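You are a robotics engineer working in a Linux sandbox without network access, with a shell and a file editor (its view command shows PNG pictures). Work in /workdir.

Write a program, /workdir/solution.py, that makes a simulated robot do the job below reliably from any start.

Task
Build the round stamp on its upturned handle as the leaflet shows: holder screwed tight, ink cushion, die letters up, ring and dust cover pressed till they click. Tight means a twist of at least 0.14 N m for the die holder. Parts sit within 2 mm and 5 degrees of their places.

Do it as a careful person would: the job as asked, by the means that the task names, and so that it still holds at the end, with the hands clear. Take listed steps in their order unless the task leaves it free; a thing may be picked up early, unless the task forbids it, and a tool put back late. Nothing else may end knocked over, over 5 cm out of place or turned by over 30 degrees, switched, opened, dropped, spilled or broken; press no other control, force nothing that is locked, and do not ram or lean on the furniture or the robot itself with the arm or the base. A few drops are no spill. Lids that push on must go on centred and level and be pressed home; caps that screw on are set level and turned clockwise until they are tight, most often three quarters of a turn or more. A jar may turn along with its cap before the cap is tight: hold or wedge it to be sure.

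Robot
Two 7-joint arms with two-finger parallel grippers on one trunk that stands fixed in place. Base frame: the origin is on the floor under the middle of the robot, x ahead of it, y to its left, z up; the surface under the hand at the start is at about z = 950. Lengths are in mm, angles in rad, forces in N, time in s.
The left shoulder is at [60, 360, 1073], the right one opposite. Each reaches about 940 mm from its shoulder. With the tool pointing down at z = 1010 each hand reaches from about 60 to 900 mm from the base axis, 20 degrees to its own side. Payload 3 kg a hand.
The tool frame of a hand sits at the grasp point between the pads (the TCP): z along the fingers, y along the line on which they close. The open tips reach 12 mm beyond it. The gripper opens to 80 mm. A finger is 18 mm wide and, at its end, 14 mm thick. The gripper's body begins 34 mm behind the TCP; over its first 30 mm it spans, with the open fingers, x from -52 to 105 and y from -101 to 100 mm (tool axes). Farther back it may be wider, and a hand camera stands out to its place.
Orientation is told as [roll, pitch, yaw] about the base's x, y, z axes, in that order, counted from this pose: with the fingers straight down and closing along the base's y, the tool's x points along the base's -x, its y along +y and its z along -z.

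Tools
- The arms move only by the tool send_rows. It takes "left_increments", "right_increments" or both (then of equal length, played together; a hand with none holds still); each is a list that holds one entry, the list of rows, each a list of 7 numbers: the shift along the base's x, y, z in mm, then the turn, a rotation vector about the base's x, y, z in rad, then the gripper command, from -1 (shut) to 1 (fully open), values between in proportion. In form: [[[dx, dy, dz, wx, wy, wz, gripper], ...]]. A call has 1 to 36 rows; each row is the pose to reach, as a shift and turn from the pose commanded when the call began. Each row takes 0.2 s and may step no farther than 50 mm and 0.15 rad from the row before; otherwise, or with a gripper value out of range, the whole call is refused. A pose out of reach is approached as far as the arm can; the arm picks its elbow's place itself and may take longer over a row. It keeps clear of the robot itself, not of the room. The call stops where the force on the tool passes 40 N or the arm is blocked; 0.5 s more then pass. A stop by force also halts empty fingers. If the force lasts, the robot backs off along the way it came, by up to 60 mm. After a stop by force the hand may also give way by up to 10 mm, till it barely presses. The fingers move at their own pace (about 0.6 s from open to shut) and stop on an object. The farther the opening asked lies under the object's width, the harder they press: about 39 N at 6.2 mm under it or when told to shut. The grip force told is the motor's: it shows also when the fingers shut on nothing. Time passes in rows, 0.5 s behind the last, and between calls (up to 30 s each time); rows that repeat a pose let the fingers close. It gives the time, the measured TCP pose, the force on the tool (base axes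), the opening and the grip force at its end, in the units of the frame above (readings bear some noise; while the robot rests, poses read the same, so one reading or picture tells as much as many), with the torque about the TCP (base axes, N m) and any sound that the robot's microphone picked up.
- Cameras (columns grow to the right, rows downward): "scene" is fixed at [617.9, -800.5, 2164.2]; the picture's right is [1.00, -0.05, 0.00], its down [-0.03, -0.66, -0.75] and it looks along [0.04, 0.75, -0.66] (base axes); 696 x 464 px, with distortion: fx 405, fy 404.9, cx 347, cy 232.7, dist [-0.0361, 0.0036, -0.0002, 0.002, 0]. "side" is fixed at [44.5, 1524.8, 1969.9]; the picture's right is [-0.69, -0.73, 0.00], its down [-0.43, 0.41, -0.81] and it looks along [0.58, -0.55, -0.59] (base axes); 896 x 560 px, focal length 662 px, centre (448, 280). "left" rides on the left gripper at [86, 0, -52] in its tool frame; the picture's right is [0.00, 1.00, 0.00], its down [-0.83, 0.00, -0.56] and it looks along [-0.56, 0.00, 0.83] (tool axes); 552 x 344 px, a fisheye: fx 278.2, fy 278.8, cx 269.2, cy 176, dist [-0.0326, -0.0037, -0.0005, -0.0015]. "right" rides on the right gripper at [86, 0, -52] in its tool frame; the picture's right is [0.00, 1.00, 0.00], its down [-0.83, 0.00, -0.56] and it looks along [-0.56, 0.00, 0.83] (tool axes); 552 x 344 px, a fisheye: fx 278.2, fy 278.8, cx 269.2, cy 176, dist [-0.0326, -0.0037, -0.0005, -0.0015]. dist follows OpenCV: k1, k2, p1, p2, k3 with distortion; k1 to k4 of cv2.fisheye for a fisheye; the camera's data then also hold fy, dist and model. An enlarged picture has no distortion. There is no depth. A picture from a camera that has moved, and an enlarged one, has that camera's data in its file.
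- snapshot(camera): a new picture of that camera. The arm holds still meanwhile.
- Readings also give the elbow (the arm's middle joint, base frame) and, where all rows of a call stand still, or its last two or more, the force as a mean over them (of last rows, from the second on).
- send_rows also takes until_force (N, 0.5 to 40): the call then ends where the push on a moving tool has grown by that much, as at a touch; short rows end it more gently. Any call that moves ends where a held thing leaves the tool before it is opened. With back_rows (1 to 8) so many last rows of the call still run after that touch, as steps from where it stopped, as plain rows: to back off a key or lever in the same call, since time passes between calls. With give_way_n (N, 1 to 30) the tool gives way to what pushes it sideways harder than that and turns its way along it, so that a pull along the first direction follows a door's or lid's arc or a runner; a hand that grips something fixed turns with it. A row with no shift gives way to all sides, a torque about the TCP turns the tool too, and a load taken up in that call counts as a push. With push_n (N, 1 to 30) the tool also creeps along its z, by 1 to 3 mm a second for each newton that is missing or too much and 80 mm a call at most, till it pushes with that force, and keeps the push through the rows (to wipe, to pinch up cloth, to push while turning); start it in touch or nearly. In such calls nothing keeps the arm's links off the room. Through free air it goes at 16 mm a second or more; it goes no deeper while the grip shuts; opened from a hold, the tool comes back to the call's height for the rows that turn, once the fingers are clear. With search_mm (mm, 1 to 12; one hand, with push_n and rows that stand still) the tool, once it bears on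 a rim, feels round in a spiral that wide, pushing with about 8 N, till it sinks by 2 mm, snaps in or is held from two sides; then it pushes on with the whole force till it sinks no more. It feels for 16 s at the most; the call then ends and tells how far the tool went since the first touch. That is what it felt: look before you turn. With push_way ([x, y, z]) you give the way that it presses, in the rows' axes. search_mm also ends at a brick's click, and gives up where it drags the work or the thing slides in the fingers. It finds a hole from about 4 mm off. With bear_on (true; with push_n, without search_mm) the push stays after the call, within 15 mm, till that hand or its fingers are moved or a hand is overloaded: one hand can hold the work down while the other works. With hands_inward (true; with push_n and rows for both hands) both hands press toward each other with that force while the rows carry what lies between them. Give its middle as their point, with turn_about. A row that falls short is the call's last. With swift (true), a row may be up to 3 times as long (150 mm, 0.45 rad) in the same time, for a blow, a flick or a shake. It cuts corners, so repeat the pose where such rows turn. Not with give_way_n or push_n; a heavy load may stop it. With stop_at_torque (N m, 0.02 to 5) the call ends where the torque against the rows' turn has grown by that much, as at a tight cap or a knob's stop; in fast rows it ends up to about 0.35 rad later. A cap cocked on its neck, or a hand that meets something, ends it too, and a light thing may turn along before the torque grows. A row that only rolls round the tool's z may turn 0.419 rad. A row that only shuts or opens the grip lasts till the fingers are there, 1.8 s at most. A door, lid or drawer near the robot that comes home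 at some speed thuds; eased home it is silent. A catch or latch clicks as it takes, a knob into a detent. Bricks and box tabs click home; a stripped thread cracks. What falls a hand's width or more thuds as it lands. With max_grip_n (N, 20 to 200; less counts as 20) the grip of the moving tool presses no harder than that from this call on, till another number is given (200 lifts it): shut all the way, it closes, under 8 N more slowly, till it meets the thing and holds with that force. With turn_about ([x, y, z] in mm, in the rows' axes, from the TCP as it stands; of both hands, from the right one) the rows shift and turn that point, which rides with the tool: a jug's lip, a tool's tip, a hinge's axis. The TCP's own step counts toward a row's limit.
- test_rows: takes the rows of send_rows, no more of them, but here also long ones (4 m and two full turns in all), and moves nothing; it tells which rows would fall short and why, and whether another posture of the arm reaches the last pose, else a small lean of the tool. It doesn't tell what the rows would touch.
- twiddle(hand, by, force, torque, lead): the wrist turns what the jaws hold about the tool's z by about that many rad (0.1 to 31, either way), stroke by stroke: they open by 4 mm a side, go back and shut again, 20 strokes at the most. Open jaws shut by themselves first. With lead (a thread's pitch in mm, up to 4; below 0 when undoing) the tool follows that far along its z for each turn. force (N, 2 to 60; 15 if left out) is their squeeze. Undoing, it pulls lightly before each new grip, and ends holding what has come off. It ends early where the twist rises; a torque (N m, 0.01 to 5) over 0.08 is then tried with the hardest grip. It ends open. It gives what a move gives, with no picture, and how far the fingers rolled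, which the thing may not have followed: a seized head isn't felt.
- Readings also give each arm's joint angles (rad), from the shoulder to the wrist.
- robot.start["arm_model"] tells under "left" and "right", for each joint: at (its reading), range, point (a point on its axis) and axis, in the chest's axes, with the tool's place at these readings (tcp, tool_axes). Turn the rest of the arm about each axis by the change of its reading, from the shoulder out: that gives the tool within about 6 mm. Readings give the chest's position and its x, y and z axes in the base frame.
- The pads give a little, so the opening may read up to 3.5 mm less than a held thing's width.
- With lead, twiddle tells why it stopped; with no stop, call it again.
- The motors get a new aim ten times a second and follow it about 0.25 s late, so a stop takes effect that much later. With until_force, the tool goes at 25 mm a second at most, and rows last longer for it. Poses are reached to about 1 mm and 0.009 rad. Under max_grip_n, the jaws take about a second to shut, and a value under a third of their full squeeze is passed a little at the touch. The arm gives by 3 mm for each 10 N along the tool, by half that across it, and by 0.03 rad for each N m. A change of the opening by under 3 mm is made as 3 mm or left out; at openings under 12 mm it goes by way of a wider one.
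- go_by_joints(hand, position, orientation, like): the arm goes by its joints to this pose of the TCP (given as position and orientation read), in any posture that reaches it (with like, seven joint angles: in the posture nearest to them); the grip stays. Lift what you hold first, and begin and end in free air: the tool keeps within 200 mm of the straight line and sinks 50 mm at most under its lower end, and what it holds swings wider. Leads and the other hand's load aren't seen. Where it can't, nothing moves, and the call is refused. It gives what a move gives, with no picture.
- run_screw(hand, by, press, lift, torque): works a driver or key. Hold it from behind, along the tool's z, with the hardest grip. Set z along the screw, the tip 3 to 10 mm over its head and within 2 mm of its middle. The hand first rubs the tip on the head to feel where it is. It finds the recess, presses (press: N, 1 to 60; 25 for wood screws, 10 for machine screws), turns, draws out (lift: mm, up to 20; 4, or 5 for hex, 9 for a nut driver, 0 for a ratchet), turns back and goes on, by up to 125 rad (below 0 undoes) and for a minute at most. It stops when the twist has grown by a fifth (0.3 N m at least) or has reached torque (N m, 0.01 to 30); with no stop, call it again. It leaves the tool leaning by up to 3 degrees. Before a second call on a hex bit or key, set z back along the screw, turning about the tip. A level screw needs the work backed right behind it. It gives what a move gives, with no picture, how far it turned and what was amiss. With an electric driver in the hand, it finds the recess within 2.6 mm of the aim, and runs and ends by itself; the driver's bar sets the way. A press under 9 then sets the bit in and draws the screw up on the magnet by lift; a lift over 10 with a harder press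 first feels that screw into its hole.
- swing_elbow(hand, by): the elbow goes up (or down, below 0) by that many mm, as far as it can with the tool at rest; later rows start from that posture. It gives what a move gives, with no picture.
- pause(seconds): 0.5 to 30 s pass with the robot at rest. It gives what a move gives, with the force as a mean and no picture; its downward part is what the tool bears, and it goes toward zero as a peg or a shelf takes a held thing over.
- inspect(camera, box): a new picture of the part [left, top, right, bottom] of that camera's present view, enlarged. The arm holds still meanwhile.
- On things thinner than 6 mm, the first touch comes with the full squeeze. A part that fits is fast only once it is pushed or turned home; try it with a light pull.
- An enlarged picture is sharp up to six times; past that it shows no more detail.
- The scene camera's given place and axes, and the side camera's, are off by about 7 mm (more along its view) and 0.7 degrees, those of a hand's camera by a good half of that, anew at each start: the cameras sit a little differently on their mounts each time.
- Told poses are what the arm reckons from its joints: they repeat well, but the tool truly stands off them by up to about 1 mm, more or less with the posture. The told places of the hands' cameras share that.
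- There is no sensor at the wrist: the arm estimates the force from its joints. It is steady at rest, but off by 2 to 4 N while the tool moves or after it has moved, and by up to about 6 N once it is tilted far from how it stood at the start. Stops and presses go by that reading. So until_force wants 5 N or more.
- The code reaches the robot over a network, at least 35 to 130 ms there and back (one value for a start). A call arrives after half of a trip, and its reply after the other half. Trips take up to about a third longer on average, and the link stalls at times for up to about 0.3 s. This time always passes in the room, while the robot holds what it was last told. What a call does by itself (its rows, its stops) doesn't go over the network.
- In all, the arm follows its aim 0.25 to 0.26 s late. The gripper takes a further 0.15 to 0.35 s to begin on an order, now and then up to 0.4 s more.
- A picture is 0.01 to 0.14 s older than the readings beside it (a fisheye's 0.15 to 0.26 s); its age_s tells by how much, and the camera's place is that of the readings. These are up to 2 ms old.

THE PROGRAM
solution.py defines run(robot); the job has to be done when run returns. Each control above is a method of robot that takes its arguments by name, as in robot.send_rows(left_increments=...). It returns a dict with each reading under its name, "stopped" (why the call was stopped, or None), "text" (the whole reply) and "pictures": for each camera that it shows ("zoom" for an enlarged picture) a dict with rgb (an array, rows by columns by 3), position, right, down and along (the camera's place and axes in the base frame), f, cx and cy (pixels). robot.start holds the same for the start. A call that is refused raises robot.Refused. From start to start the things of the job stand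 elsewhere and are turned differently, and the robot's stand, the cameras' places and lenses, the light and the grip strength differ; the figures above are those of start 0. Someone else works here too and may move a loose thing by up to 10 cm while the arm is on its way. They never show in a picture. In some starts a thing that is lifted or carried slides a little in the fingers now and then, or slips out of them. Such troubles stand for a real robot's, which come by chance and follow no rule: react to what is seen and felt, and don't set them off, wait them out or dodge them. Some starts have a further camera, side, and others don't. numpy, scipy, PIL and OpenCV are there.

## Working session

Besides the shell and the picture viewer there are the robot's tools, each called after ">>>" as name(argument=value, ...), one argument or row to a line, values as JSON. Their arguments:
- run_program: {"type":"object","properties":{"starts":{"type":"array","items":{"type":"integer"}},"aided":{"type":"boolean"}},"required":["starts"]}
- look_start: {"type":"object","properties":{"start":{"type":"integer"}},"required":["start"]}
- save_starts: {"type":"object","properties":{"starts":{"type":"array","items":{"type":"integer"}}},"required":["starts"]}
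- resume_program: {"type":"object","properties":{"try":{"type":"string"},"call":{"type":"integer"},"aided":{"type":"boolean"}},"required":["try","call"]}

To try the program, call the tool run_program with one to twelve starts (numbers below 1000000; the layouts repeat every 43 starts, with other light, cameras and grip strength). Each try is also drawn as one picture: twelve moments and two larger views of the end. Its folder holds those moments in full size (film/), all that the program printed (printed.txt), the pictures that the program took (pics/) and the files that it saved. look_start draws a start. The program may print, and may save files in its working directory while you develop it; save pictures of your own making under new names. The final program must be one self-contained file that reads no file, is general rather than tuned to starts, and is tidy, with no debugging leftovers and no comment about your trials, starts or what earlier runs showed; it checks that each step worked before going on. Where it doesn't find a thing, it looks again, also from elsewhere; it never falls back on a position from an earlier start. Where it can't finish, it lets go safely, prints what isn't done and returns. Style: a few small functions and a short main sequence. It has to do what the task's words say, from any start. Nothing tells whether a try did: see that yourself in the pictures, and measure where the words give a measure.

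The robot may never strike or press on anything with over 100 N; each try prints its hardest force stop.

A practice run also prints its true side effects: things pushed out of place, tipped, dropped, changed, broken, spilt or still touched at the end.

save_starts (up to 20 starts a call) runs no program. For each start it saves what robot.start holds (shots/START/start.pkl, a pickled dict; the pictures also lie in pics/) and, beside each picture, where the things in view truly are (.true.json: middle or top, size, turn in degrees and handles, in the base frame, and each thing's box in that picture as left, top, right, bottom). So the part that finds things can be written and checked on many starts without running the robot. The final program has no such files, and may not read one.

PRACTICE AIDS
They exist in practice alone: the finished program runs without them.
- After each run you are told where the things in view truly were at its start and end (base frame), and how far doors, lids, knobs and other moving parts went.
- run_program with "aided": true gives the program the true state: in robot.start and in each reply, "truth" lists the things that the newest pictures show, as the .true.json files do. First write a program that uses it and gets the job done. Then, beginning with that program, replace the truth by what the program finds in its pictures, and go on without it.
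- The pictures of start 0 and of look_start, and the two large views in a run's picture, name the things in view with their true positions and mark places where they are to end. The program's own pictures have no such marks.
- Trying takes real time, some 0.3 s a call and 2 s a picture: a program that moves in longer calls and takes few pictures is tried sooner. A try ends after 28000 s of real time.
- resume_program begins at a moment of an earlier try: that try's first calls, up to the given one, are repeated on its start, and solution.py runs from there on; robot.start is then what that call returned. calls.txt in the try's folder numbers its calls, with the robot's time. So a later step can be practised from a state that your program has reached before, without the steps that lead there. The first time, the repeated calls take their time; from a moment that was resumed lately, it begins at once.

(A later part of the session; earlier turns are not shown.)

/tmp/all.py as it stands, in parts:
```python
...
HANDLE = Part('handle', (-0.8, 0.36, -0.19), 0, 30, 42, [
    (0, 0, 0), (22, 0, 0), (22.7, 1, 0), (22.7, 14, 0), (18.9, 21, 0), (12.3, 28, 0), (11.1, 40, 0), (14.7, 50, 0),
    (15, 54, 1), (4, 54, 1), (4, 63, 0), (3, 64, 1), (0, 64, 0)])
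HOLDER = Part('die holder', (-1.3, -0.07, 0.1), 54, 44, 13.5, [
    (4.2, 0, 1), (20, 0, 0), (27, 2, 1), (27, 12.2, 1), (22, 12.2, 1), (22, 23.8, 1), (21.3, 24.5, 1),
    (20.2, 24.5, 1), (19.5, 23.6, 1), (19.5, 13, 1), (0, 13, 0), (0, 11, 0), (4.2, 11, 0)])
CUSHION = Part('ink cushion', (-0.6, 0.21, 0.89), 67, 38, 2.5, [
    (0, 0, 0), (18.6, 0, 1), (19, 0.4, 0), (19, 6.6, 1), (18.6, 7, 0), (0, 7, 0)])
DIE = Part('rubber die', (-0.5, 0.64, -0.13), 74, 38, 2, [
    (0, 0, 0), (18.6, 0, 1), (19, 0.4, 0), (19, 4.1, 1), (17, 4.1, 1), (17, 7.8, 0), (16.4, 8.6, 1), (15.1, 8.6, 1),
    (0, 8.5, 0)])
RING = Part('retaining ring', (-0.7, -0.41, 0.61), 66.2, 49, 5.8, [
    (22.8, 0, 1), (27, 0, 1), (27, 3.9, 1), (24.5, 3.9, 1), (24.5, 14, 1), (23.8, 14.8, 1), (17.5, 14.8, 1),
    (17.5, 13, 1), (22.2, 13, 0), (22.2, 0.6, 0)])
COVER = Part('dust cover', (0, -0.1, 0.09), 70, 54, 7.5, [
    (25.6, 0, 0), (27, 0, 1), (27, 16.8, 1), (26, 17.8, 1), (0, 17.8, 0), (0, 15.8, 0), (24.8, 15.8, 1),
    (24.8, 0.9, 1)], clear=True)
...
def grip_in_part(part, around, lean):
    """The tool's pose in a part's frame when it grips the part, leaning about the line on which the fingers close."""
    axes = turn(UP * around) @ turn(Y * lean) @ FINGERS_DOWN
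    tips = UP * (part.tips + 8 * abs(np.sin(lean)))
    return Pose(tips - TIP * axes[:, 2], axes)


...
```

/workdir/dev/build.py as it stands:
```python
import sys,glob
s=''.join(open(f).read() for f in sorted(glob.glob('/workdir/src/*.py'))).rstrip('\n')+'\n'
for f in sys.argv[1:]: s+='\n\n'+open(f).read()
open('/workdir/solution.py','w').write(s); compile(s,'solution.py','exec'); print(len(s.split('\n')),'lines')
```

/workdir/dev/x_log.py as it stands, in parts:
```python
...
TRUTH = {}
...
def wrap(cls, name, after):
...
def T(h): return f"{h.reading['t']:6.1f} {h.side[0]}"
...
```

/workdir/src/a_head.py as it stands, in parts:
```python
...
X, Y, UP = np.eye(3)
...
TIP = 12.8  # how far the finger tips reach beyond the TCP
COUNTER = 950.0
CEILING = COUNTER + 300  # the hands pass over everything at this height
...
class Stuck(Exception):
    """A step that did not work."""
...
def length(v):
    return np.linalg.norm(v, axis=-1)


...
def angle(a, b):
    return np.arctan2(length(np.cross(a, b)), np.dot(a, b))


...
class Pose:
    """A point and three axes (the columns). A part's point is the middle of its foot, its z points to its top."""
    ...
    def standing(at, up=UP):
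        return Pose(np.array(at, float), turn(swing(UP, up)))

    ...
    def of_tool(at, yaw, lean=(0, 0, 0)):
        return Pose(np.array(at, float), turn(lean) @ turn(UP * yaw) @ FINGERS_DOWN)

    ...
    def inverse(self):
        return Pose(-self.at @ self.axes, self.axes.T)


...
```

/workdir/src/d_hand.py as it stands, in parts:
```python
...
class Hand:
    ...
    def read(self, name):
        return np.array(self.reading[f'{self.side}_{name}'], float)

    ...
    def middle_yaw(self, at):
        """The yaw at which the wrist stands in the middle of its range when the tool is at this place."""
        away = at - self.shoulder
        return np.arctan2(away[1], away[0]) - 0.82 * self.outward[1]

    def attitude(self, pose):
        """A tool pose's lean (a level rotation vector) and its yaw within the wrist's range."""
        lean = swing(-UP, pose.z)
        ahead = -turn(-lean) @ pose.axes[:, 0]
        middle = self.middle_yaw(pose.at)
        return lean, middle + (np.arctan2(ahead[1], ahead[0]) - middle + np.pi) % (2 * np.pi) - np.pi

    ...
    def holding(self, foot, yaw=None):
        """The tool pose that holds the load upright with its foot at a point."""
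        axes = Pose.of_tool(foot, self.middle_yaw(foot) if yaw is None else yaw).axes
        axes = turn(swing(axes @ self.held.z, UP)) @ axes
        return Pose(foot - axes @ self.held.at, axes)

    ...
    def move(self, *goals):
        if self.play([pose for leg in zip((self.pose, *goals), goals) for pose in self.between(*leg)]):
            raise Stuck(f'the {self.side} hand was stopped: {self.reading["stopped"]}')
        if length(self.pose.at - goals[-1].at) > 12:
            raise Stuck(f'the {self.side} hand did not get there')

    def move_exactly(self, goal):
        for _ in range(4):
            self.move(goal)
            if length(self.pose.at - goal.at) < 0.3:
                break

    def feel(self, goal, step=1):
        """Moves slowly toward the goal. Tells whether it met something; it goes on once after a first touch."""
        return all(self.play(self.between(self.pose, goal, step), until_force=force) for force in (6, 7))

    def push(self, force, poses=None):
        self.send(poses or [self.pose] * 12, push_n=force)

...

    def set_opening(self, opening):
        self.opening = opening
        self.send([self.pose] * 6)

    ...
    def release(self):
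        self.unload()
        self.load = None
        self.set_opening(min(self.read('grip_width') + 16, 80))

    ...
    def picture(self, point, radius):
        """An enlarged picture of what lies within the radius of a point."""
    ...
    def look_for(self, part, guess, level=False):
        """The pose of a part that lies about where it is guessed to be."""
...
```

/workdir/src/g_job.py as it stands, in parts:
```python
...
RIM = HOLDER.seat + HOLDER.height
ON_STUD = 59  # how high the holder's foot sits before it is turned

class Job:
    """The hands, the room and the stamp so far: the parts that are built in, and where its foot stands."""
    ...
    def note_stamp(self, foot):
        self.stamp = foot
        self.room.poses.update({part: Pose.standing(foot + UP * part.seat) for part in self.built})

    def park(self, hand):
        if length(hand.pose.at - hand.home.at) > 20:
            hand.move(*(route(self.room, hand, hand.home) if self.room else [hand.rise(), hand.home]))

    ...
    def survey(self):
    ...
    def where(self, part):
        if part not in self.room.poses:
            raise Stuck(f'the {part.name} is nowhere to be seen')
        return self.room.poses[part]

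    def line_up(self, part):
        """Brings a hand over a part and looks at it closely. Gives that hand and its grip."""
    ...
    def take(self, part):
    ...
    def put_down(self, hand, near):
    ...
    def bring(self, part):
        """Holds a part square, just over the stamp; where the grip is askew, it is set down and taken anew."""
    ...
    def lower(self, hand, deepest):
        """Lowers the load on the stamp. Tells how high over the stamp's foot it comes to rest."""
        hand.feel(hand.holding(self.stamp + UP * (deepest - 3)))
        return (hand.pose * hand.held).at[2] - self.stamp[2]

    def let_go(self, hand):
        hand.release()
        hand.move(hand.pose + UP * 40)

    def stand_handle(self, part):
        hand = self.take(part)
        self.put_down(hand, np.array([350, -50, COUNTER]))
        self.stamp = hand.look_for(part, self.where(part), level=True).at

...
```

```bash
cd /workdir && python3 - <<'EOF'
p='/workdir/src/d_hand.py'; s=open(p).read()
s=s.replace("            if length(self.pose.at - goal.at) < 0.3:\n","            if length((self.pose.at - goal.at) * [1, 1, 0.4]) < 0.3:\n")
s=s.replace('''    def set_opening(self''','''    def roll(self, at, yaw):
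        """Turns the upright tool about its own axis."""
        start = self.attitude(self.pose)[1]
        return [Pose.of_tool(at, a) for a in np.linspace(start, yaw, int(abs(yaw - start) / 0.14) + 2)[1:]]

    def set_opening(self''') if False else s
open(p,'w').write(s)
p='/workdir/src/g_job.py'; s=open(p).read()
i=s.index("    def stand_handle(self")
s=s[:i]+'''    def inspect(self, hand, part):
        """Looks at a large part on the stamp. Tells how far it sits over its seat, and how far it leans."""
        pose = hand.look_for(part, Pose.standing(self.stamp + UP * part.seat))
        return pose.at[2] - self.stamp[2] - part.seat, angle(pose.z, UP)

    def stand_handle(self, part):
        hand = self.take(part)
        self.put_down(hand, np.array([350, -50, COUNTER]))
        self.stamp = hand.look_for(part, self.where(part), level=True).at

    def set_on_stud(self, part):
        hand = self.bring(part)
        if self.lower(hand, ON_STUD) > ON_STUD + 2.5:
            raise Stuck('the die holder is not on the stud')
        self.stroke(hand, 15)
        self.let_go(hand)

    def stroke(self, hand, force):
        """Pushes the holder down and turns it clockwise as far as the wrist goes. Tells how far it sank."""
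        hand.push(force)
        foot, yaw = (hand.pose * hand.held).at, hand.attitude(hand.pose)[1]
        hand.push(force, [hand.holding(foot, a) for a in np.linspace(yaw, hand.middle_yaw(foot) - SWEEP, 37)[1:]])
        return foot[2] - (hand.pose * hand.held).at[2]

    def tighten(self, part):
        hand, _ = self.line_up(part)
        foot, hand.held = self.where(part).at, grip_in_part(part, 0, 0).inverse()
        for _ in range(9):
            grip = hand.holding(foot, hand.middle_yaw(foot) + SWEEP)
            hand.move(grip + UP * max(hand.pose.at[2] - grip.at[2], 3))
            if hand.feel(grip + UP * 0.5, 4) and hand.pose.at[2] > grip.at[2] + 2.5:
                raise Stuck('the fingers met something beside the die holder')
            hand.move_exactly(grip + UP * 0.5)
            hand.grip(part)
            sunk = self.stroke(hand, 30)
            foot = np.r_[(hand.pose * hand.held).at[:2], foot[2] - sunk]
            hand.release()
            hand.move(hand.pose + UP * 4)
        hand.move(hand.pose + UP * 40)
        self.inspect(hand, part)

    def lay_in(self, part):
        hand = self.bring(part)
        self.lower(hand, RIM - part.tips)
        hand.move(hand.pose + UP * 0.7)
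        self.let_go(hand)
        hand.set_opening(0)
        hand.move(Pose.of_tool(self.stamp + UP * (RIM + 12 + TIP), hand.middle_yaw(self.stamp)))
        hand.feel(Pose.of_tool(self.stamp + UP * (part.seat + part.height - 3 + TIP), hand.middle_yaw(self.stamp)))
        print('top', hand.pose.at[2] - TIP - self.stamp[2] - part.seat - part.height)
        hand.move(hand.pose + UP * 50)

    def press_on(self, part):
        hand = self.bring(part)
        hand.clicked = False
        self.lower(hand, part.seat)
        hand.push(28)
        self.let_go(hand)
        self.inspect(hand, part)
        if not hand.clicked:
            raise Stuck(f'the {part.name} did not click')

    def back_off(self):
        """Sets down what is carried and lifts the hands clear."""
        for hand in self.hands:
            if hand.load:
                self.put_down(hand, hand.pose.at * [1, 1, 0] + UP * COUNTER)
            elif hand.pose.at[2] < CEILING:
                self.let_go(hand)

    def do(self, step, part):
        """Does a step. After any trouble it backs off, looks over the whole counter and tries again."""
        for attempt in range(4):
            try:
                if attempt or not self.room:
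                    self.back_off()
                    self.survey()
                step(part)
                self.built += [part] * (part not in self.built)
                self.note_stamp(self.stamp)
                return True
            except Stuck as trouble:
                print(trouble)
        return False


def run(robot):
    job = Job(robot)
    steps = [(job.stand_handle, HANDLE), (job.set_on_stud, HOLDER), (job.tighten, HOLDER), (job.lay_in, CUSHION),
             (job.lay_in, DIE), (job.press_on, RING), (job.press_on, COVER)]
    for step, part in steps:
        if not job.do(step, part):
            break
    for hand in job.hands:
        job.park(hand)
'''
s=s.replace("ON_STUD = 59","SWEEP = 2.35  # how far the wrist turns to either side of its middle\nON_STUD = 59")
s=s.replace("            elif hand.pose.at[2] < CEILING:","            elif self.room and hand.pose.at[2] < CEILING:")
open(p,'w').write(s)
EOF
cat >> dev/x_log.py <<'EOF'
def _stroke(r, j, h, force):
    if h.robot.start.get('truth'):
        h.picture(j.stamp + UP * 40, 120); a, b = TRUTH['stamp handle'], TRUTH['die holder']
        print(T(h), 'stroke', force, r, 'handle', a['centre'], a['yaw'], 'holder', b['centre'], b['yaw'], 'rel', (b['yaw'] - a['yaw']) % 360)
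    else: print(T(h), 'stroke', force, r)
wrap(Job, 'stroke', _stroke)
wrap(Job, 'inspect', lambda r, j, h, part: print(T(h), 'inspect', part.name, r))
EOF
python3 dev/build.py dev/x_log.py
```

```text
955 lines
```

>>> run_program(
  starts=[37,27],
  aided=true,
)

```text
start 37: the program ran to its end; ended at 769 s after 405 calls; force stops 0; side effects: none; picture: runs/026_start37/film.png
truly, at the start (base frame, mm): stamp handle middle [589.0, 132.0, 982.0], turned -75.0 degrees; ink cushion middle [585.0, -83.0, 973.0], turned -91.0 degrees; rubber die middle [584.0, -163.0, 974.0], turned -91.0 degrees; die holder middle [583.0, 17.0, 971.0], turned 80.0 degrees; retaining ring middle [665.0, -11.0, 966.0], turned -142.0 degrees; dust cover middle [692.0, -133.0, 968.0], turned 26.0 degrees; round stamp leaflet middle [670.0, 393.0, 1083.0], turned -93.0 degrees; invoice book middle [478.0, 200.0, 954.0], turned -90.0 degrees; copia fiel stamp middle [458.0, -100.0, 980.0], turned -90.0 degrees; ink pad middle [470.0, -230.0, 957.0], turned -90.0 degrees; pagado stamp middle [458.0, 0.0, 980.0], turned -90.0 degrees; red jar lid middle [915.0, 184.0, 1124.0], turned -90.0 degrees; order book middle [478.0, 400.0, 954.0], turned -90.0 degrees; highlighter middle [887.0, 174.0, 1051.0], turned 19.0 degrees; stamp parts board middle [625.0, -84.0, 960.0], turned -91.0 degrees; highlighter middle [895.0, 206.0, 1038.0], turned -48.0 degrees
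truly, at the end (base frame, mm): stamp handle middle [327.0, -73.0, 982.0], turned -146.0 degrees; ink cushion middle [327.0, -73.0, 1021.0], turned 35.0 degrees; rubber die middle [327.0, -73.0, 1029.0], turned -92.0 degrees; die holder middle [327.0, -73.0, 1016.0], turned 27.0 degrees; retaining ring middle [327.0, -73.0, 1024.0], turned -112.0 degrees; dust cover middle [327.0, -73.0, 1029.0], turned 31.0 degrees; order book middle [478.0, 400.0, 954.0], turned -90.0 degrees; ink pad middle [470.0, -230.0, 957.0], turned -90.0 degrees; invoice book middle [478.0, 200.0, 954.0], turned -90.0 degrees; bank card middle [475.0, 600.0, 951.0], turned -98.0 degrees; round stamp leaflet middle [670.0, 393.0, 1083.0], turned -93.0 degrees
truly, parts that move: tape dispenser roll turns from 0 (shut) to 360 (open) degrees: 0 at the start, 0 to 0 on the way, 0 at the end
327.26  -71.68 1004.21] d=[ 0.51 -0.78 -0.03] tilt=0.0 err=[ 0.26 -0.68  0.46] ttilt=0 tyaw=27.0
 695.5 l   inexact [ 0.4   0.16 -0.51]
 698.9 l   send 14 {'until_force': 6} p [ 327.8  -72.1 1044.2] yaw=-1.84 F [0.1 1.5 1.6] Tz 0.02 w 47.5  
 701.9 l   send 13 {'until_force': 6} p [ 326.8  -72.4 1036.6] yaw=-1.84 F [-0.8  0.7  1.9] Tz -0.03 w 47.5 STOP stopped in row 12 (left hand 
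 703.6 l   send 7 {'until_force': 7} p [ 327.1  -72.6 1036.6] yaw=-1.84 F [-0.1  0.2  0.9] Tz -0.12 w 47.5 STOP stopped in row 6 (left hand) 
 703.6 l lower 67.19377678992964 wanted 66.2 off [-0.04 -0.74]
 706.6 l   send 12 {'push_n': 28} p [ 327.5  -73.1 1035.2] yaw=-1.84 F [-3.2  7.3 27.9] Tz -0.11 w 47.5  ['heard: snap']
 714.9 l #66 look retaining ring share=0.85 at=[ 327.1   -72.53 1016.25] d=[-0.16 -0.86 -0.16] tilt=0.0 err=[ 0.1  -0.53 -0.35] ttilt=0 tyaw=-112.0
 714.9 l inspect retaining ring (np.float64(-0.16256504784674064), np.float64(1.955851092778198e-06))
 723.8 r #67 look dust cover share=0.74 at=[ 692.67 -132.52  960.15] d=[-1.44 -0.49  2.38] tilt=0.0 err=[0.67 0.48 1.05] ttilt=0 tyaw=26.0
 729.1 r   inexact [-0.37  0.02  0.05]
 731.7 r   send 10 {'until_force': 6} p [ 693.3 -132.5  980.1] yaw=1.57 F [1.5 1.  2.3] Tz 0.23 w 69.9  
 736.4 r   inexact [ 0.73 -0.38  0.65]
 738.5 r grip dust cover [ 693.2 -132.5  981.2] lean [-0. -0.] yaw=1.57 w 53.0 F [1.7 1.8 0. ] 
 743.1 r #68 hold dust cover share=0.65 off=[-0.53 -0.01  0.78] tilt=[0.23 0.01] w=53.0 err=[-0.01  0.34  0.62] ttilt=0 tyaw=30.0 
 743.1 r #69 look retaining ring share=0.83 at=[ 326.89  -72.27 1016.78] d=[-0.37 -0.59  0.37] tilt=0.0 err=[-0.11 -0.27  0.18] ttilt=0 tyaw=-112.0
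 748.4 r   inexact [ 0.78  0.21 -0.36]
 751.4 r   send 12 {'until_force': 6} p [ 327.1  -72.3 1048.4] yaw=1.64 F [ 1.3 -0.1  0.7] Tz 0.0 w 53.0  
 753.9 r   send 12 {'until_force': 6} p [ 326.7  -72.5 1043. ] yaw=1.64 F [ 2.2 -0.7  2.1] Tz 0.14 w 53.0 STOP stopped in row 10 (right han 
 755.4 r   send 7 {'until_force': 7} p [ 327.1  -72.6 1043. ] yaw=1.64 F [ 2.2 -0.3  1.5] Tz -0.01 w 53.0 STOP stopped in row 5 (right hand 
 755.4 r lower 71.3349407033154 wanted 70 off [0.26 0.01]
 758.5 r   send 12 {'push_n': 28} p [ 327.7  -72.5 1041.7] yaw=1.64 F [ 0.  -5.5 29.3] Tz 0.13 w 53.0  ['heard: snap']
 765.6 r #70 look dust cover share=0.68 at=[ 326.82  -72.84 1020.9 ] d=[-0.07 -0.57  0.32] tilt=0.0 err=[-0.18  0.16  0.8 ] ttilt=0 tyaw=31.0
 765.6 r inspect dust cover (np.float64(0.317119269298928), np.float64(2.503842967941603e-06))

start 27: the program ran to its end; ended at 2026 s after 1001 calls; force stops 0; side effects: none; picture: runs/026_start27/film.png
truly, at the start (base frame, mm): stamp handle middle [739.0, 212.0, 982.0], turned -86.0 degrees; ink cushion middle [725.0, 0.0, 973.0], turned -90.0 degrees; rubber die middle [725.0, -80.0, 974.0], turned -90.0 degrees; die holder middle [723.0, 130.0, 969.0], turned 166.0 degrees; retaining ring middle [862.0, 98.0, 964.0], turned -13.0 degrees; dust cover middle [795.0, -100.0, 968.0], turned 82.0 degrees; invoice book middle [628.0, 300.0, 954.0], turned -90.0 degrees; ink pad middle [620.0, -130.0, 957.0], turned -90.0 degrees; order book middle [628.0, 500.0, 954.0], turned -90.0 degrees; copia fiel stamp middle [608.0, 0.0, 980.0], turned -90.0 degrees; tape dispenser middle [896.0, -220.0, 989.0], turned -94.0 degrees; tape dispenser roll middle [940.0, -224.0, 1022.0], turned to 0.0 degrees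 (shut 0.0, open 360.0); pagado stamp middle [608.0, 100.0, 980.0], turned -90.0 degrees; stamp parts board middle [765.0, 0.0, 960.0], turned -90.0 degrees; round stamp leaflet middle [868.0, 474.0, 1083.0], turned -89.0 degrees; pink counter display middle [1054.0, -211.0, 1092.0], turned -90.0 degrees
truly, at the end (base frame, mm): stamp handle middle [511.0, -80.0, 982.0], turned 41.0 degrees; ink cushion middle [511.0, -79.0, 1021.0], turned 96.0 degrees; rubber die middle [505.0, -234.0, 954.0], turned -180.0 degrees; die holder middle [511.0, -80.0, 1016.0], turned -64.0 degrees; retaining ring middle [862.0, 98.0, 964.0], turned -13.0 degrees; dust cover middle [795.0, -100.0, 968.0], turned 82.0 degrees
truly, parts that move: tape dispenser roll turns from 0 (shut) to 360 (open) degrees: 0 at the start, 0 to 0 on the way, 0 at the end
ubber die share=0.57 at=[ 509.6  -238.46  965.33] d=[ 4.12 -5.12  6.98] tilt=0.0 err=[ 4.6  -4.46 15.63] ttilt=180 tyaw=-180.0
1837.6 r   inexact [ 0.5  -0.64 -0.13]
1840.0 r   send 9 {'until_force': 6} p [ 509.4 -238.4  979.9] yaw=2.36 F [0.3 2.  2.6] Tz 0.4 w 53.9  
1843.9 r   send 6 {} p [ 509.6 -238.5  980. ] yaw=2.36 F [0.2 2.2 2.8] Tz 0.38 w 0.0 STOP the rubber die is not in the 
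1843.9 r grip rubber die [ 509.6 -238.5  980. ] lean [0.01 0.  ] yaw=2.36 w 0.0 F [0.2 2.2 2.8] the rubber die is not in the fingers
the rubber die is not in the fingers
survey  {'rubber die': array([ 503., -236.,  946.]), 'retaining ring': array([861.,  99., 951.]), 'dust cover': array([ 795., -101.,  954.]), 'die holder': array([ 510.,  -78., 1004.]), 'handle': array([510., -78., 950.]), 'ink cushion': array([ 510.,  -78., 1017.])}
1918.2 r #195 look rubber die share=0.52 at=[ 501.09 -237.99  956.39] d=[-1.98 -2.99 10.31] tilt=7.6 err=[-3.77 -4.54  6.65] ttilt=180 tyaw=-180.0
1921.5 r #196 look rubber die share=0.54 at=[ 504.38 -243.35  962.15] d=[ 3.2  -5.26  5.78] tilt=5.9 err=[-0.57 -9.79 12.43] ttilt=180 tyaw=-180.0
1927.1 r   inexact [0.16 0.37 0.63]
1929.6 r   send 9 {'until_force': 6} p [ 504.4 -245.1  976.8] yaw=1.57 F [1.5 5.  0.9] Tz 0.39 w 53.9  
1933.2 r   send 6 {} p [ 504.4 -245.1  976.9] yaw=1.57 F [1.4 4.7 0.9] Tz 0.4 w 0.0 STOP the rubber die is not in the 
1933.2 r grip rubber die [ 504.4 -245.1  976.9] lean [0.1  0.01] yaw=1.57 w 0.0 F [1.4 4.7 0.9] the rubber die is not in the fingers
the rubber die is not in the fingers
survey  {'rubber die': array([ 502., -237.,  946.]), 'retaining ring': array([861.,  98., 951.]), 'die holder': array([ 509.,  -78., 1004.]), 'handle': array([509., -78., 950.]), 'ink cushion': array([ 509.,  -78., 1017.])}
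2007.1 r #213 look rubber die share=0.51 at=[ 501.33 -238.07  956.36] d=[-1.05 -2.19 10.81] tilt=7.8 err=[-3.53 -4.63  6.62] ttilt=180 tyaw=-180.0
2010.4 r #214 look rubber die share=0.55 at=[ 504.29 -243.41  962.01] d=[ 2.85 -5.3   5.66] tilt=7.0 err=[-0.68 -9.93 12.28] ttilt=180 tyaw=-180.0
2016.0 r   inexact [-0.08 -0.8  -0.1 ]
2018.4 r   send 9 {'until_force': 6} p [ 504.3 -245.4  976.7] yaw=1.58 F [0.5 2.6 4. ] Tz 0.2 w 53.9  
2022.1 r   send 6 {} p [ 504.3 -245.4  976.7] yaw=1.58 F [1.  2.5 3.7] Tz 0.23 w 0.0 STOP the rubber die is not in the 
2022.1 r grip rubber die [ 504.3 -245.4  976.7] lean [0.13 0.01] yaw=1.58 w 0.0 F [1.  2.5 3.7] the rubber die is not in the fingers
the rubber die is not in the fingers
```

```bash
cd /workdir; cut -c1-190 runs/026_start37/printed.txt | tail -n +8
```

```text
 172.1 l   inexact [-0.13  0.24 -0.23]
 174.3 l grip handle [ 584.6   78.3 1005.1] lean [-0. -0.] yaw=-1.31 w 27.9 F [0.1 0.  1.2] 
 178.9 l #37 hold handle share=0.84 off=[ 0.05 -0.03 -0.1 ] tilt=[-0.27  0.04] w=27.9 err=[ 0.4  -0.45 -0.1 ] ttilt=0 tyaw=-104.0 
 183.3 l   send 17 {'until_force': 6} p [ 318.3  -52.6 1005. ] yaw=-1.83 F [0.1 0.9 1.6] Tz 0.05 w 27.9 STOP stopped in row 12 (left hand 
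 185.0 l   send 9 {'until_force': 7} p [ 318.2  -52.4 1005. ] yaw=-1.83 F [0.2 1.1 1.8] Tz 0.07 w 27.9 STOP stopped in row 6 (left hand) 
 188.6 l #38 look handle share=0.80 at=[317.85 -52.28 949.9 ] d=[-0.15 -0.28 -0.1 ] tilt=0.0 err=[-0.15 -0.28 -0.1 ] ttilt=0 tyaw=-104.0
 192.0 l #39 look die holder share=0.87 at=[582.5   16.75 959.18] d=[-1.77 -1.19  1.39] tilt=0.0 err=[-0.5  -0.25  0.43] ttilt=0 tyaw=80.0
 197.3 l   inexact [-0.3  -0.45  0.72]
 199.9 l   send 10 {'until_force': 6} p [582.6  16.6 985.2] yaw=-1.57 F [0.  1.  0.9] Tz -0.2 w 60.0  
 201.1 l   inexact [ 0.2  -0.15 -0.18]
 203.3 l grip die holder [582.6  16.6 985.2] lean [ 0. -0.] yaw=-1.57 w 42.6 F [-0.9  1.1  1.4] 
 207.5 l #40 hold die holder share=0.85 off=[ 0.07  0.08 -0.04] tilt=[0.2  0.02] w=42.6 err=[ 0.4  -0.34 -0.21] ttilt=0 tyaw=65.0 
 207.5 l #41 look handle share=0.89 at=[317.92 -52.55 950.28] d=[ 0.07 -0.27  0.38] tilt=0.0 err=[-0.08 -0.55  0.28] ttilt=0 tyaw=-104.0
 212.7 l   inexact [ 0.3   0.08 -0.04]
 216.4 l   send 16 {'until_force': 6} p [ 317.   -53.2 1035.4] yaw=-1.84 F [ 0.6  1.3 -0.2] Tz -0.2 w 42.6 STOP stopped in row 15 (left hand 
 218.1 l   send 6 {'until_force': 7} p [ 317.3  -53.  1035.4] yaw=-1.84 F [0.1 1.4 0.4] Tz -0.2 w 42.6 STOP stopped in row 6 (left hand) 
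 218.1 l lower 58.856610632725165 wanted 59 off [-0.5  -0.31]
 221.1 l   send 12 {'push_n': 15} p [ 317.7  -53.8 1035.4] yaw=-1.84 F [-1.7  5.2 14.9] Tz -0.22 w 42.6  
 229.1 l   send 36 {'push_n': 15} p [ 318.8  -54.1 1034.9] yaw=-4.19 F [-0.1 -0.4 15.4] Tz -0.07 w 42.6  
 229.1 l stroke 15 0.49759444968344724 handle [319.0, -54.0, 982.0] -108.0 holder [319.0, -54.0, 1021.0] -70.0 rel 38.0
 238.9 l #43 look die holder share=0.86 at=[ 318.12  -53.16 1008.57] d=[ 0.2  -0.61  4.29] tilt=0.0 err=[ 0.12 -0.16 -0.18] ttilt=0 tyaw=-70.0
 252.3 l   send 16 {'until_force': 6} p [ 318.4  -53.1 1035.2] yaw=0.51 F [-0.6  0.   1.1] Tz -0.16 w 58.5  
 253.5 l   inexact [ 0.28 -0.04 -0.17]
 255.6 l grip die holder [ 318.4  -53.3 1035.1] lean [ 0. -0.] yaw=0.52 w 42.6 F [0.7 1.9 0.7] 
 258.6 l   send 12 {'push_n': 30} p [ 318.6  -53.6 1034.9] yaw=0.52 F [-2.4  7.  31.2] Tz -0.2 w 42.6  
 266.5 l   send 36 {'push_n': 30} p [ 319.1  -54.4 1033. ] yaw=-4.18 F [-0.7  7.5 29.7] Tz -0.02 w 42.6  
 266.5 l stroke 30 1.897685652424343 handle [319.0, -55.0, 982.0] -110.0 holder [319.0, -55.0, 1020.0] 20.0 rel 130.0
 283.6 l   send 3 {'until_force': 6} p [ 319.4  -54.8 1033.7] yaw=0.52 F [-0.2  0.8  0.8] Tz -0.13 w 58.5  
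 284.8 l   inexact [-0.02 -0.04  0.33]
 286.9 l grip die holder [ 319.3  -54.9 1033.7] lean [-0.   -0.01] yaw=0.52 w 42.6 F [0.3 0.5 0.4] 
 289.9 l   send 12 {'push_n': 30} p [ 319.7  -55.5 1033.9] yaw=0.52 F [-3.7  6.9 30.2] Tz -0.17 w 42.6  
 297.7 l   send 36 {'push_n': 30} p [ 319.9  -56.3 1031.9] yaw=-4.18 F [-6.   7.5 31.4] Tz -0.27 w 42.6  
 297.7 l stroke 30 1.9980407960650837 handle [320.0, -57.0, 982.0] -112.0 holder [320.0, -57.0, 1019.0] 109.0 rel 221.0
 314.7 l   send 3 {'until_force': 6} p [ 320.2  -57.2 1031.4] yaw=0.52 F [-0.6  0.7  0.4] Tz -0.3 w 58.5  
 319.2 l grip die holder [ 320.   -56.9 1031.3] lean [0. 0.] yaw=0.51 w 42.6 F [-0.3  1.3 -1.8] 
 322.2 l   send 12 {'push_n': 30} p [ 320.7  -57.8 1031.2] yaw=0.51 F [-2.9  7.4 30.2] Tz -0.28 w 42.6  
 330.0 l   send 36 {'push_n': 30} p [ 320.7  -58.4 1030.2] yaw=-4.18 F [-4.2  4.7 27.9] Tz -0.1 w 42.8  
 330.0 l stroke 30 0.9997896022794066 handle [321.0, -59.0, 982.0] -112.0 holder [321.0, -59.0, 1018.0] -159.0 rel 313.0
 347.1 l   send 3 {'until_force': 6} p [ 321.2  -58.9 1030.7] yaw=0.51 F [-1.6  1.4  0.6] Tz -0.08 w 58.7  
 351.7 l grip die holder [ 320.7  -58.5 1030.5] lean [-0. -0.] yaw=0.52 w 42.8 F [-0.6  0.5  0.5] 
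 354.6 l   send 12 {'push_n': 30} p [ 320.9  -58.8 1030.4] yaw=0.52 F [-2.9  5.9 29.2] Tz -0.07 w 42.8  
 362.4 l   send 36 {'push_n': 30} p [ 321.7  -60.  1029.6] yaw=-4.18 F [-0.2  4.1 33. ] Tz -0.25 w 42.8  
 362.4 l stroke 30 0.7992636079778777 handle [322.0, -60.0, 982.0] -115.0 holder [322.0, -60.0, 1017.0] -68.0 rel 47.0
 380.9 l   send 3 {'until_force': 6} p [ 322.1  -60.7 1029.3] yaw=0.52 F [0.4 0.9 1.4] Tz -0.06 w 58.7  
 385.5 l   inexact [ 0.63  0.48 -0.18]
 387.7 l grip die holder [ 322.5  -59.7 1029.6] lean [0. 0.] yaw=0.52 w 42.8 F [-0.6  0.4 -1.1] 
 390.7 l   send 12 {'push_n': 30} p [ 322.9  -60.4 1029.6] yaw=0.52 F [-3.1  7.3 30.6] Tz -0.24 w 42.8  
 398.4 l   send 36 {'push_n': 30} p [ 322.8  -63.  1028.6] yaw=-4.18 F [-1.3  1.2 30.2] Tz 0.06 w 42.8  
 398.4 l stroke 30 0.9973831972683911 handle [324.0, -64.0, 982.0] -154.0 holder [323.0, -64.0, 1016.0] 23.0 rel 177.0
 416.8 l   send 3 {'until_force': 6} p [ 322.5  -63.3 1028.8] yaw=0.51 F [-1.2  0.7  0.3] Tz -0.04 w 58.7  
 421.4 l   inexact [-0.04  0.34 -0.08]
 423.6 l grip die holder [ 322.9  -63.  1029. ] lean [ 0. -0.] yaw=0.51 w 42.8 F [-0.4 -0.1 -0.4] 
 426.6 l   send 12 {'push_n': 30} p [ 323.4  -64.  1029. ] yaw=0.51 F [-2.3  5.5 29. ] Tz -0.28 w 42.8  
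 434.4 l   send 36 {'push_n': 30} p [ 324.   -66.4 1028.8] yaw=-4.17 F [-2.3 -0.3 28.2] Tz 0.04 w 42.8  
 434.4 l stroke 30 0.19744896228655762 handle [323.0, -66.0, 982.0] -61.0 holder [323.0, -66.0, 1016.0] 114.0 rel 175.0
 451.4 l   send 3 {'until_force': 6} p [ 323.8  -66.3 1028.9] yaw=0.51 F [-0.4  0.9 -0.1] Tz -0.19 w 58.7  
 456.1 l grip die holder [ 324.1  -66.6 1028.6] lean [-0. -0.] yaw=0.52 w 42.9 F [-1.1  1.7  2.7] 
 459.1 l   send 12 {'push_n': 30} p [ 324.7  -67.3 1028.6] yaw=0.52 F [-3.9  7.  29.7] Tz -0.29 w 42.9  
 466.9 l   send 36 {'push_n': 30} p [ 325.3  -69.  1029. ] yaw=-4.18 F [-3.1  0.3 30.6] Tz 0.11 w 42.9  
 466.9 l stroke 30 -0.4017357709913085 handle [325.0, -69.0, 982.0] 31.0 holder [325.0, -69.0, 1016.0] -154.0 rel 175.0
 485.1 l   send 3 {'until_force': 6} p [ 325.7  -69.7 1029.1] yaw=0.51 F [-0.9  0.5  1. ] Tz -0.1 w 58.9  
 489.8 l   inexact [ 1.04  0.2  -0.58]
 492.0 l grip die holder [ 326.   -68.9 1028.6] lean [ 0. -0.] yaw=0.52 w 42.9 F [-0.1  0.4  2.6] 
 494.9 l   send 12 {'push_n': 30} p [ 326.2  -70.1 1028.7] yaw=0.52 F [-4.4  8.3 31.9] Tz -0.13 w 42.9  
 502.7 l   send 36 {'push_n': 30} p [ 327.   -70.5 1028.6] yaw=-4.18 F [-1.4  2.4 29.3] Tz -0.01 w 42.9  
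 502.7 l stroke 30 0.09921101117765829 handle [327.0, -70.0, 982.0] 123.0 holder [327.0, -70.0, 1016.0] -64.0 rel 173.0
 519.5 l   send 3 {'until_force': 6} p [ 326.9  -70.5 1029.3] yaw=0.51 F [-0.2  0.7  0.7] Tz -0.13 w 59.1  
 524.4 l   inexact [-0.5   0.38 -0.28]
 526.6 l grip die holder [ 326.6  -70.5 1028.8] lean [-0. -0.] yaw=0.51 w 42.9 F [ 0.  -0.3  0.1] 
 529.6 l   send 12 {'push_n': 30} p [ 327.1  -71.1 1028.8] yaw=0.51 F [-4.1  6.2 29.5] Tz -0.1 w 42.9  
 537.3 l   send 36 {'push_n': 30} p [ 327.7  -73.  1028.7] yaw=-4.17 F [-2.2  1.8 29.2] Tz 0.06 w 42.9  
 537.3 l stroke 30 0.09725172718185604 handle [327.0, -73.0, 982.0] -145.0 holder [327.0, -73.0, 1016.0] 27.0 rel 172.0
 545.8 l #53 look die holder share=0.46 at=[ 324.81  -60.45 1003.13] d=[  6.98 -11.69  -1.75] tilt=18.0 err=[-1.1   6.76 -1.22] ttilt=0 tyaw=27.0
 545.8 l inspect die holder (np.float64(-1.1498716910150506), np.float64(0.3140843000260524))
 549.5 l #54 look ink cushion share=0.97 at=[585.24 -83.18 969.63] d=[-1.8  -0.79  1.15] tilt=0.0 err=[ 0.24 -0.18  0.13] ttilt=0 tyaw=-91.0
 555.0 l   inexact [-0.64 -0.42  0.37]
 557.2 l   send 8 {'until_force': 6} p [585.5 -82.9 984.5] yaw=-3.93 F [-1.8 -0.3  1.7] Tz -0.3 w 54.0  
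 561.9 l   inexact [ 0.36  0.08 -0.23]
 564.1 l grip ink cushion [585.6 -83.1 984.7] lean [0. 0.] yaw=-3.93 w 36.3 F [-0.3  0.1  0.4] 
 570.4 l #55 hold ink cushion share=0.88 off=[ 0.87  0.27 -1.29] tilt=[-2.06 -0.  ] w=36.3 err=[ 0.42 -0.02  0.49] ttilt=1 tyaw=28.0 
 570.4 l #56 look die holder share=0.45 at=[ 327.01  -63.9  1011.65] d=[  9.09 -11.35   7.37] tilt=0.0 err=[1.01 7.1  7.9 ] ttilt=0 tyaw=27.0
 575.6 l   inexact [ 0.05 -0.01  0.62]
 579.2 l   send 15 {'until_force': 6} p [ 326.5  -63.7 1044.1] yaw=-1.83 F [1.2 0.9 1.1] Tz -0.11 w 36.3  
 579.2 l lower 72.42337794993273 wanted 76.0 off [-0.18  0.45]
 592.5 l   send 22 {'until_force': 6} p [ 327.3  -63.8 1041. ] yaw=-1.83 F [0.5 0.9 1.5] Tz -0.18 w 0.0  
top -3.4452792149975267
 597.8 l #57 look rubber die share=0.90 at=[ 583.74 -163.05  970.42] d=[-1.48 -0.67 -0.15] tilt=0.0 err=[-0.26 -0.05  0.72] ttilt=0 tyaw=-91.0
 601.0 l   inexact [ 0.16  0.05 -0.52]
 603.6 l   send 9 {'until_force': 6} p [ 584.1 -163.3  986. ] yaw=-1.83 F [-0.8  1.6  0.6] Tz -0.34 w 53.8  
 608.3 l   inexact [ 0.46 -0.15  0.18]
 610.5 l grip rubber die [ 584.  -163.4  985.3] lean [ 0. -0.] yaw=-1.83 w 35.0 F [0.1 1.5 0.4] 
 614.4 l #58 hold rubber die share=0.91 off=[-4.12  0.07  2.49] tilt=[2.4 0. ] w=35.0 err=[-1.07 -2.69 -2.5 ] ttilt=0 tyaw=-96.0 
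 617.2 l #59 hold rubber die share=0.89 off=[-4.31  0.06  2.64] tilt=[2.67 0.  ] w=35.0 err=[ 0.8  -3.24 -2.6 ] ttilt=2 tyaw=-77.0 
 621.4 l   send 16 {'until_force': 6} p [318.1 151.2 966.1] yaw=-1.51 F [-0.1 -0.4  1.1] Tz -0.01 w 35.0 STOP stopped in row 11 (left hand 
 623.1 l   send 7 {'until_force': 7} p [317.8 151.6 965.5] yaw=-1.51 F [-0.6  0.6  1.8] Tz -0.05 w 35.0 STOP stopped in row 6 (left hand) 
 627.9 l #60 look rubber die share=0.89 at=[317.94 151.2  950.03] d=[-0.06  3.2   0.03] tilt=0.0 err=[-0.06  0.2   0.33] ttilt=0 tyaw=-77.0
 634.6 l   send 9 {'until_force': 6} p [318.2 151.  964.8] yaw=-1.57 F [-0.6  0.6  2.3] Tz -0.07 w 54.0  
 640.3 l grip rubber die [318.1 151.  964.8] lean [0. 0.] yaw=-1.57 w 35.0 F [-0.3  0.5  0.6] 
 644.2 l #61 hold rubber die share=0.91 off=[-2.9   0.03  1.74] tilt=[ 2.32 -0.01] w=35.0 err=[-0.84 -3.48 -1.44] ttilt=0 tyaw=-92.0 
 644.2 l #62 look die holder share=0.87 at=[ 326.75  -70.9  1004.24] d=[-0.26 -7.   -7.4 ] tilt=0.0 err=[0.75 0.1  0.49] ttilt=0 tyaw=27.0
 649.6 l   inexact [ 0.5   0.15 -0.49]
 652.6 l   send 13 {'until_force': 6} p [ 326.6  -68.8 1042.6] yaw=-1.84 F [0.9 0.6 0.1] Tz -0.11 w 35.0 STOP stopped in row 12 (left hand 
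 654.0 l   send 5 {'until_force': 7} p [ 327.2  -69.2 1042.5] yaw=-1.84 F [1.  2.2 1.9] Tz -0.05 w 35.0 STOP stopped in row 4 (left hand) 
 654.0 l lower 75.60410725526765 wanted 76.5 off [-0.16 -0.39]
 664.3 l   send 14 {'until_force': 6} p [ 327.4  -71.  1048.4] yaw=-1.83 F [-0.4  0.4  1.6] Tz 0.01 w 0.0 STOP stopped in row 9 (left hand) 
 666.5 l   send 8 {'until_force': 7} p [ 326.2  -71.2 1044.9] yaw=-1.83 F [-0.9  1.4  5.6] Tz 0.02 w 0.0  
top -0.7428084746233932
 671.6 l #63 look retaining ring share=0.89 at=[664.79 -11.14 959.5 ] d=[-1.84 -1.2   0.77] tilt=0.0 err=[-0.21 -0.14  0.9 ] ttilt=0 tyaw=-142.0
 675.9 l   inexact [ 0.21 -0.16  0.3 ]
 678.4 l   send 10 {'until_force': 6} p [664.6 -10.9 977.5] yaw=-2.36 F [0.3 1.2 1.5] Tz -0.06 w 65.2  
 683.1 l   inexact [ 0.11 -0.36  0.2 ]
 685.5 l grip retaining ring [664.5 -11.4 978.1] lean [-0. -0.] yaw=-2.35 w 47.7 F [-0.3  0.2 -0.1] 
 690.1 l #64 hold retaining ring share=0.90 off=[0.13 0.1  0.59] tilt=[0.26 0.01] w=47.5 err=[-0.46 -0.7  -0.09] ttilt=0 tyaw=-113.0 
 690.1 l #65 look die holder share=0.87 at=[ 327.26  -71.68 1004.21] d=[ 0.51 -0.78 -0.03] tilt=0.0 err=[ 0.26 -0.68  0.46] ttilt=0 tyaw=27.0
 695.5 l   inexact [ 0.4   0.16 -0.51]
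 698.9 l   send 14 {'until_force': 6} p [ 327.8  -72.1 1044.2] yaw=-1.84 F [0.1 1.5 1.6] Tz 0.02 w 47.5  
 701.9 l   send 13 {'until_force': 6} p [ 326.8  -72.4 1036.6] yaw=-1.84 F [-0.8  0.7  1.9] Tz -0.03 w 47.5 STOP stopped in row 12 (left hand 
 703.6 l   send 7 {'until_force': 7} p [ 327.1  -72.6 1036.6] yaw=-1.84 F [-0.1  0.2  0.9] Tz -0.12 w 47.5 STOP stopped in row 6 (left hand) 
 703.6 l lower 67.19377678992964 wanted 66.2 off [-0.04 -0.74]
 706.6 l   send 12 {'push_n': 28} p [ 327.5  -73.1 1035.2] yaw=-1.84 F [-3.2  7.3 27.9] Tz -0.11 w 47.5  ['heard: snap']
 714.9 l #66 look retaining ring share=0.85 at=[ 327.1   -72.53 1016.25] d=[-0.16 -0.86 -0.16] tilt=0.0 err=[ 0.1  -0.53 -0.35] ttilt=0 tyaw=-112.0
 714.9 l inspect retaining ring (np.float64(-0.16256504784674064), np.float64(1.955851092778198e-06))
 723.8 r #67 look dust cover share=0.74 at=[ 692.67 -132.52  960.15] d=[-1.44 -0.49  2.38] tilt=0.0 err=[0.67 0.48 1.05] ttilt=0 tyaw=26.0
 729.1 r   inexact [-0.37  0.02  0.05]
 731.7 r   send 10 {'until_force': 6} p [ 693.3 -132.5  980.1] yaw=1.57 F [1.5 1.  2.3] Tz 0.23 w 69.9  
 736.4 r   inexact [ 0.73 -0.38  0.65]
 738.5 r grip dust cover [ 693.2 -132.5  981.2] lean [-0. -0.] yaw=1.57 w 53.0 F [1.7 1.8 0. ] 
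 743.1 r #68 hold dust cover share=0.65 off=[-0.53 -0.01  0.78] tilt=[0.23 0.01] w=53.0 err=[-0.01  0.34  0.62] ttilt=0 tyaw=30.0 
 743.1 r #69 look retaining ring share=0.83 at=[ 326.89  -72.27 1016.78] d=[-0.37 -0.59  0.37] tilt=0.0 err=[-0.11 -0.27  0.18] ttilt=0 tyaw=-112.0
 748.4 r   inexact [ 0.78  0.21 -0.36]
 751.4 r   send 12 {'until_force': 6} p [ 327.1  -72.3 1048.4] yaw=1.64 F [ 1.3 -0.1  0.7] Tz 0.0 w 53.0  
 753.9 r   send 12 {'until_force': 6} p [ 326.7  -72.5 1043. ] yaw=1.64 F [ 2.2 -0.7  2.1] Tz 0.14 w 53.0 STOP stopped in row 10 (right han 
 755.4 r   send 7 {'until_force': 7} p [ 327.1  -72.6 1043. ] yaw=1.64 F [ 2.2 -0.3  1.5] Tz -0.01 w 53.0 STOP stopped in row 5 (right hand 
 755.4 r lower 71.3349407033154 wanted 70 off [0.26 0.01]
 758.5 r   send 12 {'push_n': 28} p [ 327.7  -72.5 1041.7] yaw=1.64 F [ 0.  -5.5 29.3] Tz 0.13 w 53.0  ['heard: snap']
 765.6 r #70 look dust cover share=0.68 at=[ 326.82  -72.84 1020.9 ] d=[-0.07 -0.57  0.32] tilt=0.0 err=[-0.18  0.16  0.8 ] ttilt=0 tyaw=31.0
 765.6 r inspect dust cover (np.float64(0.317119269298928), np.float64(2.503842967941603e-06))
```

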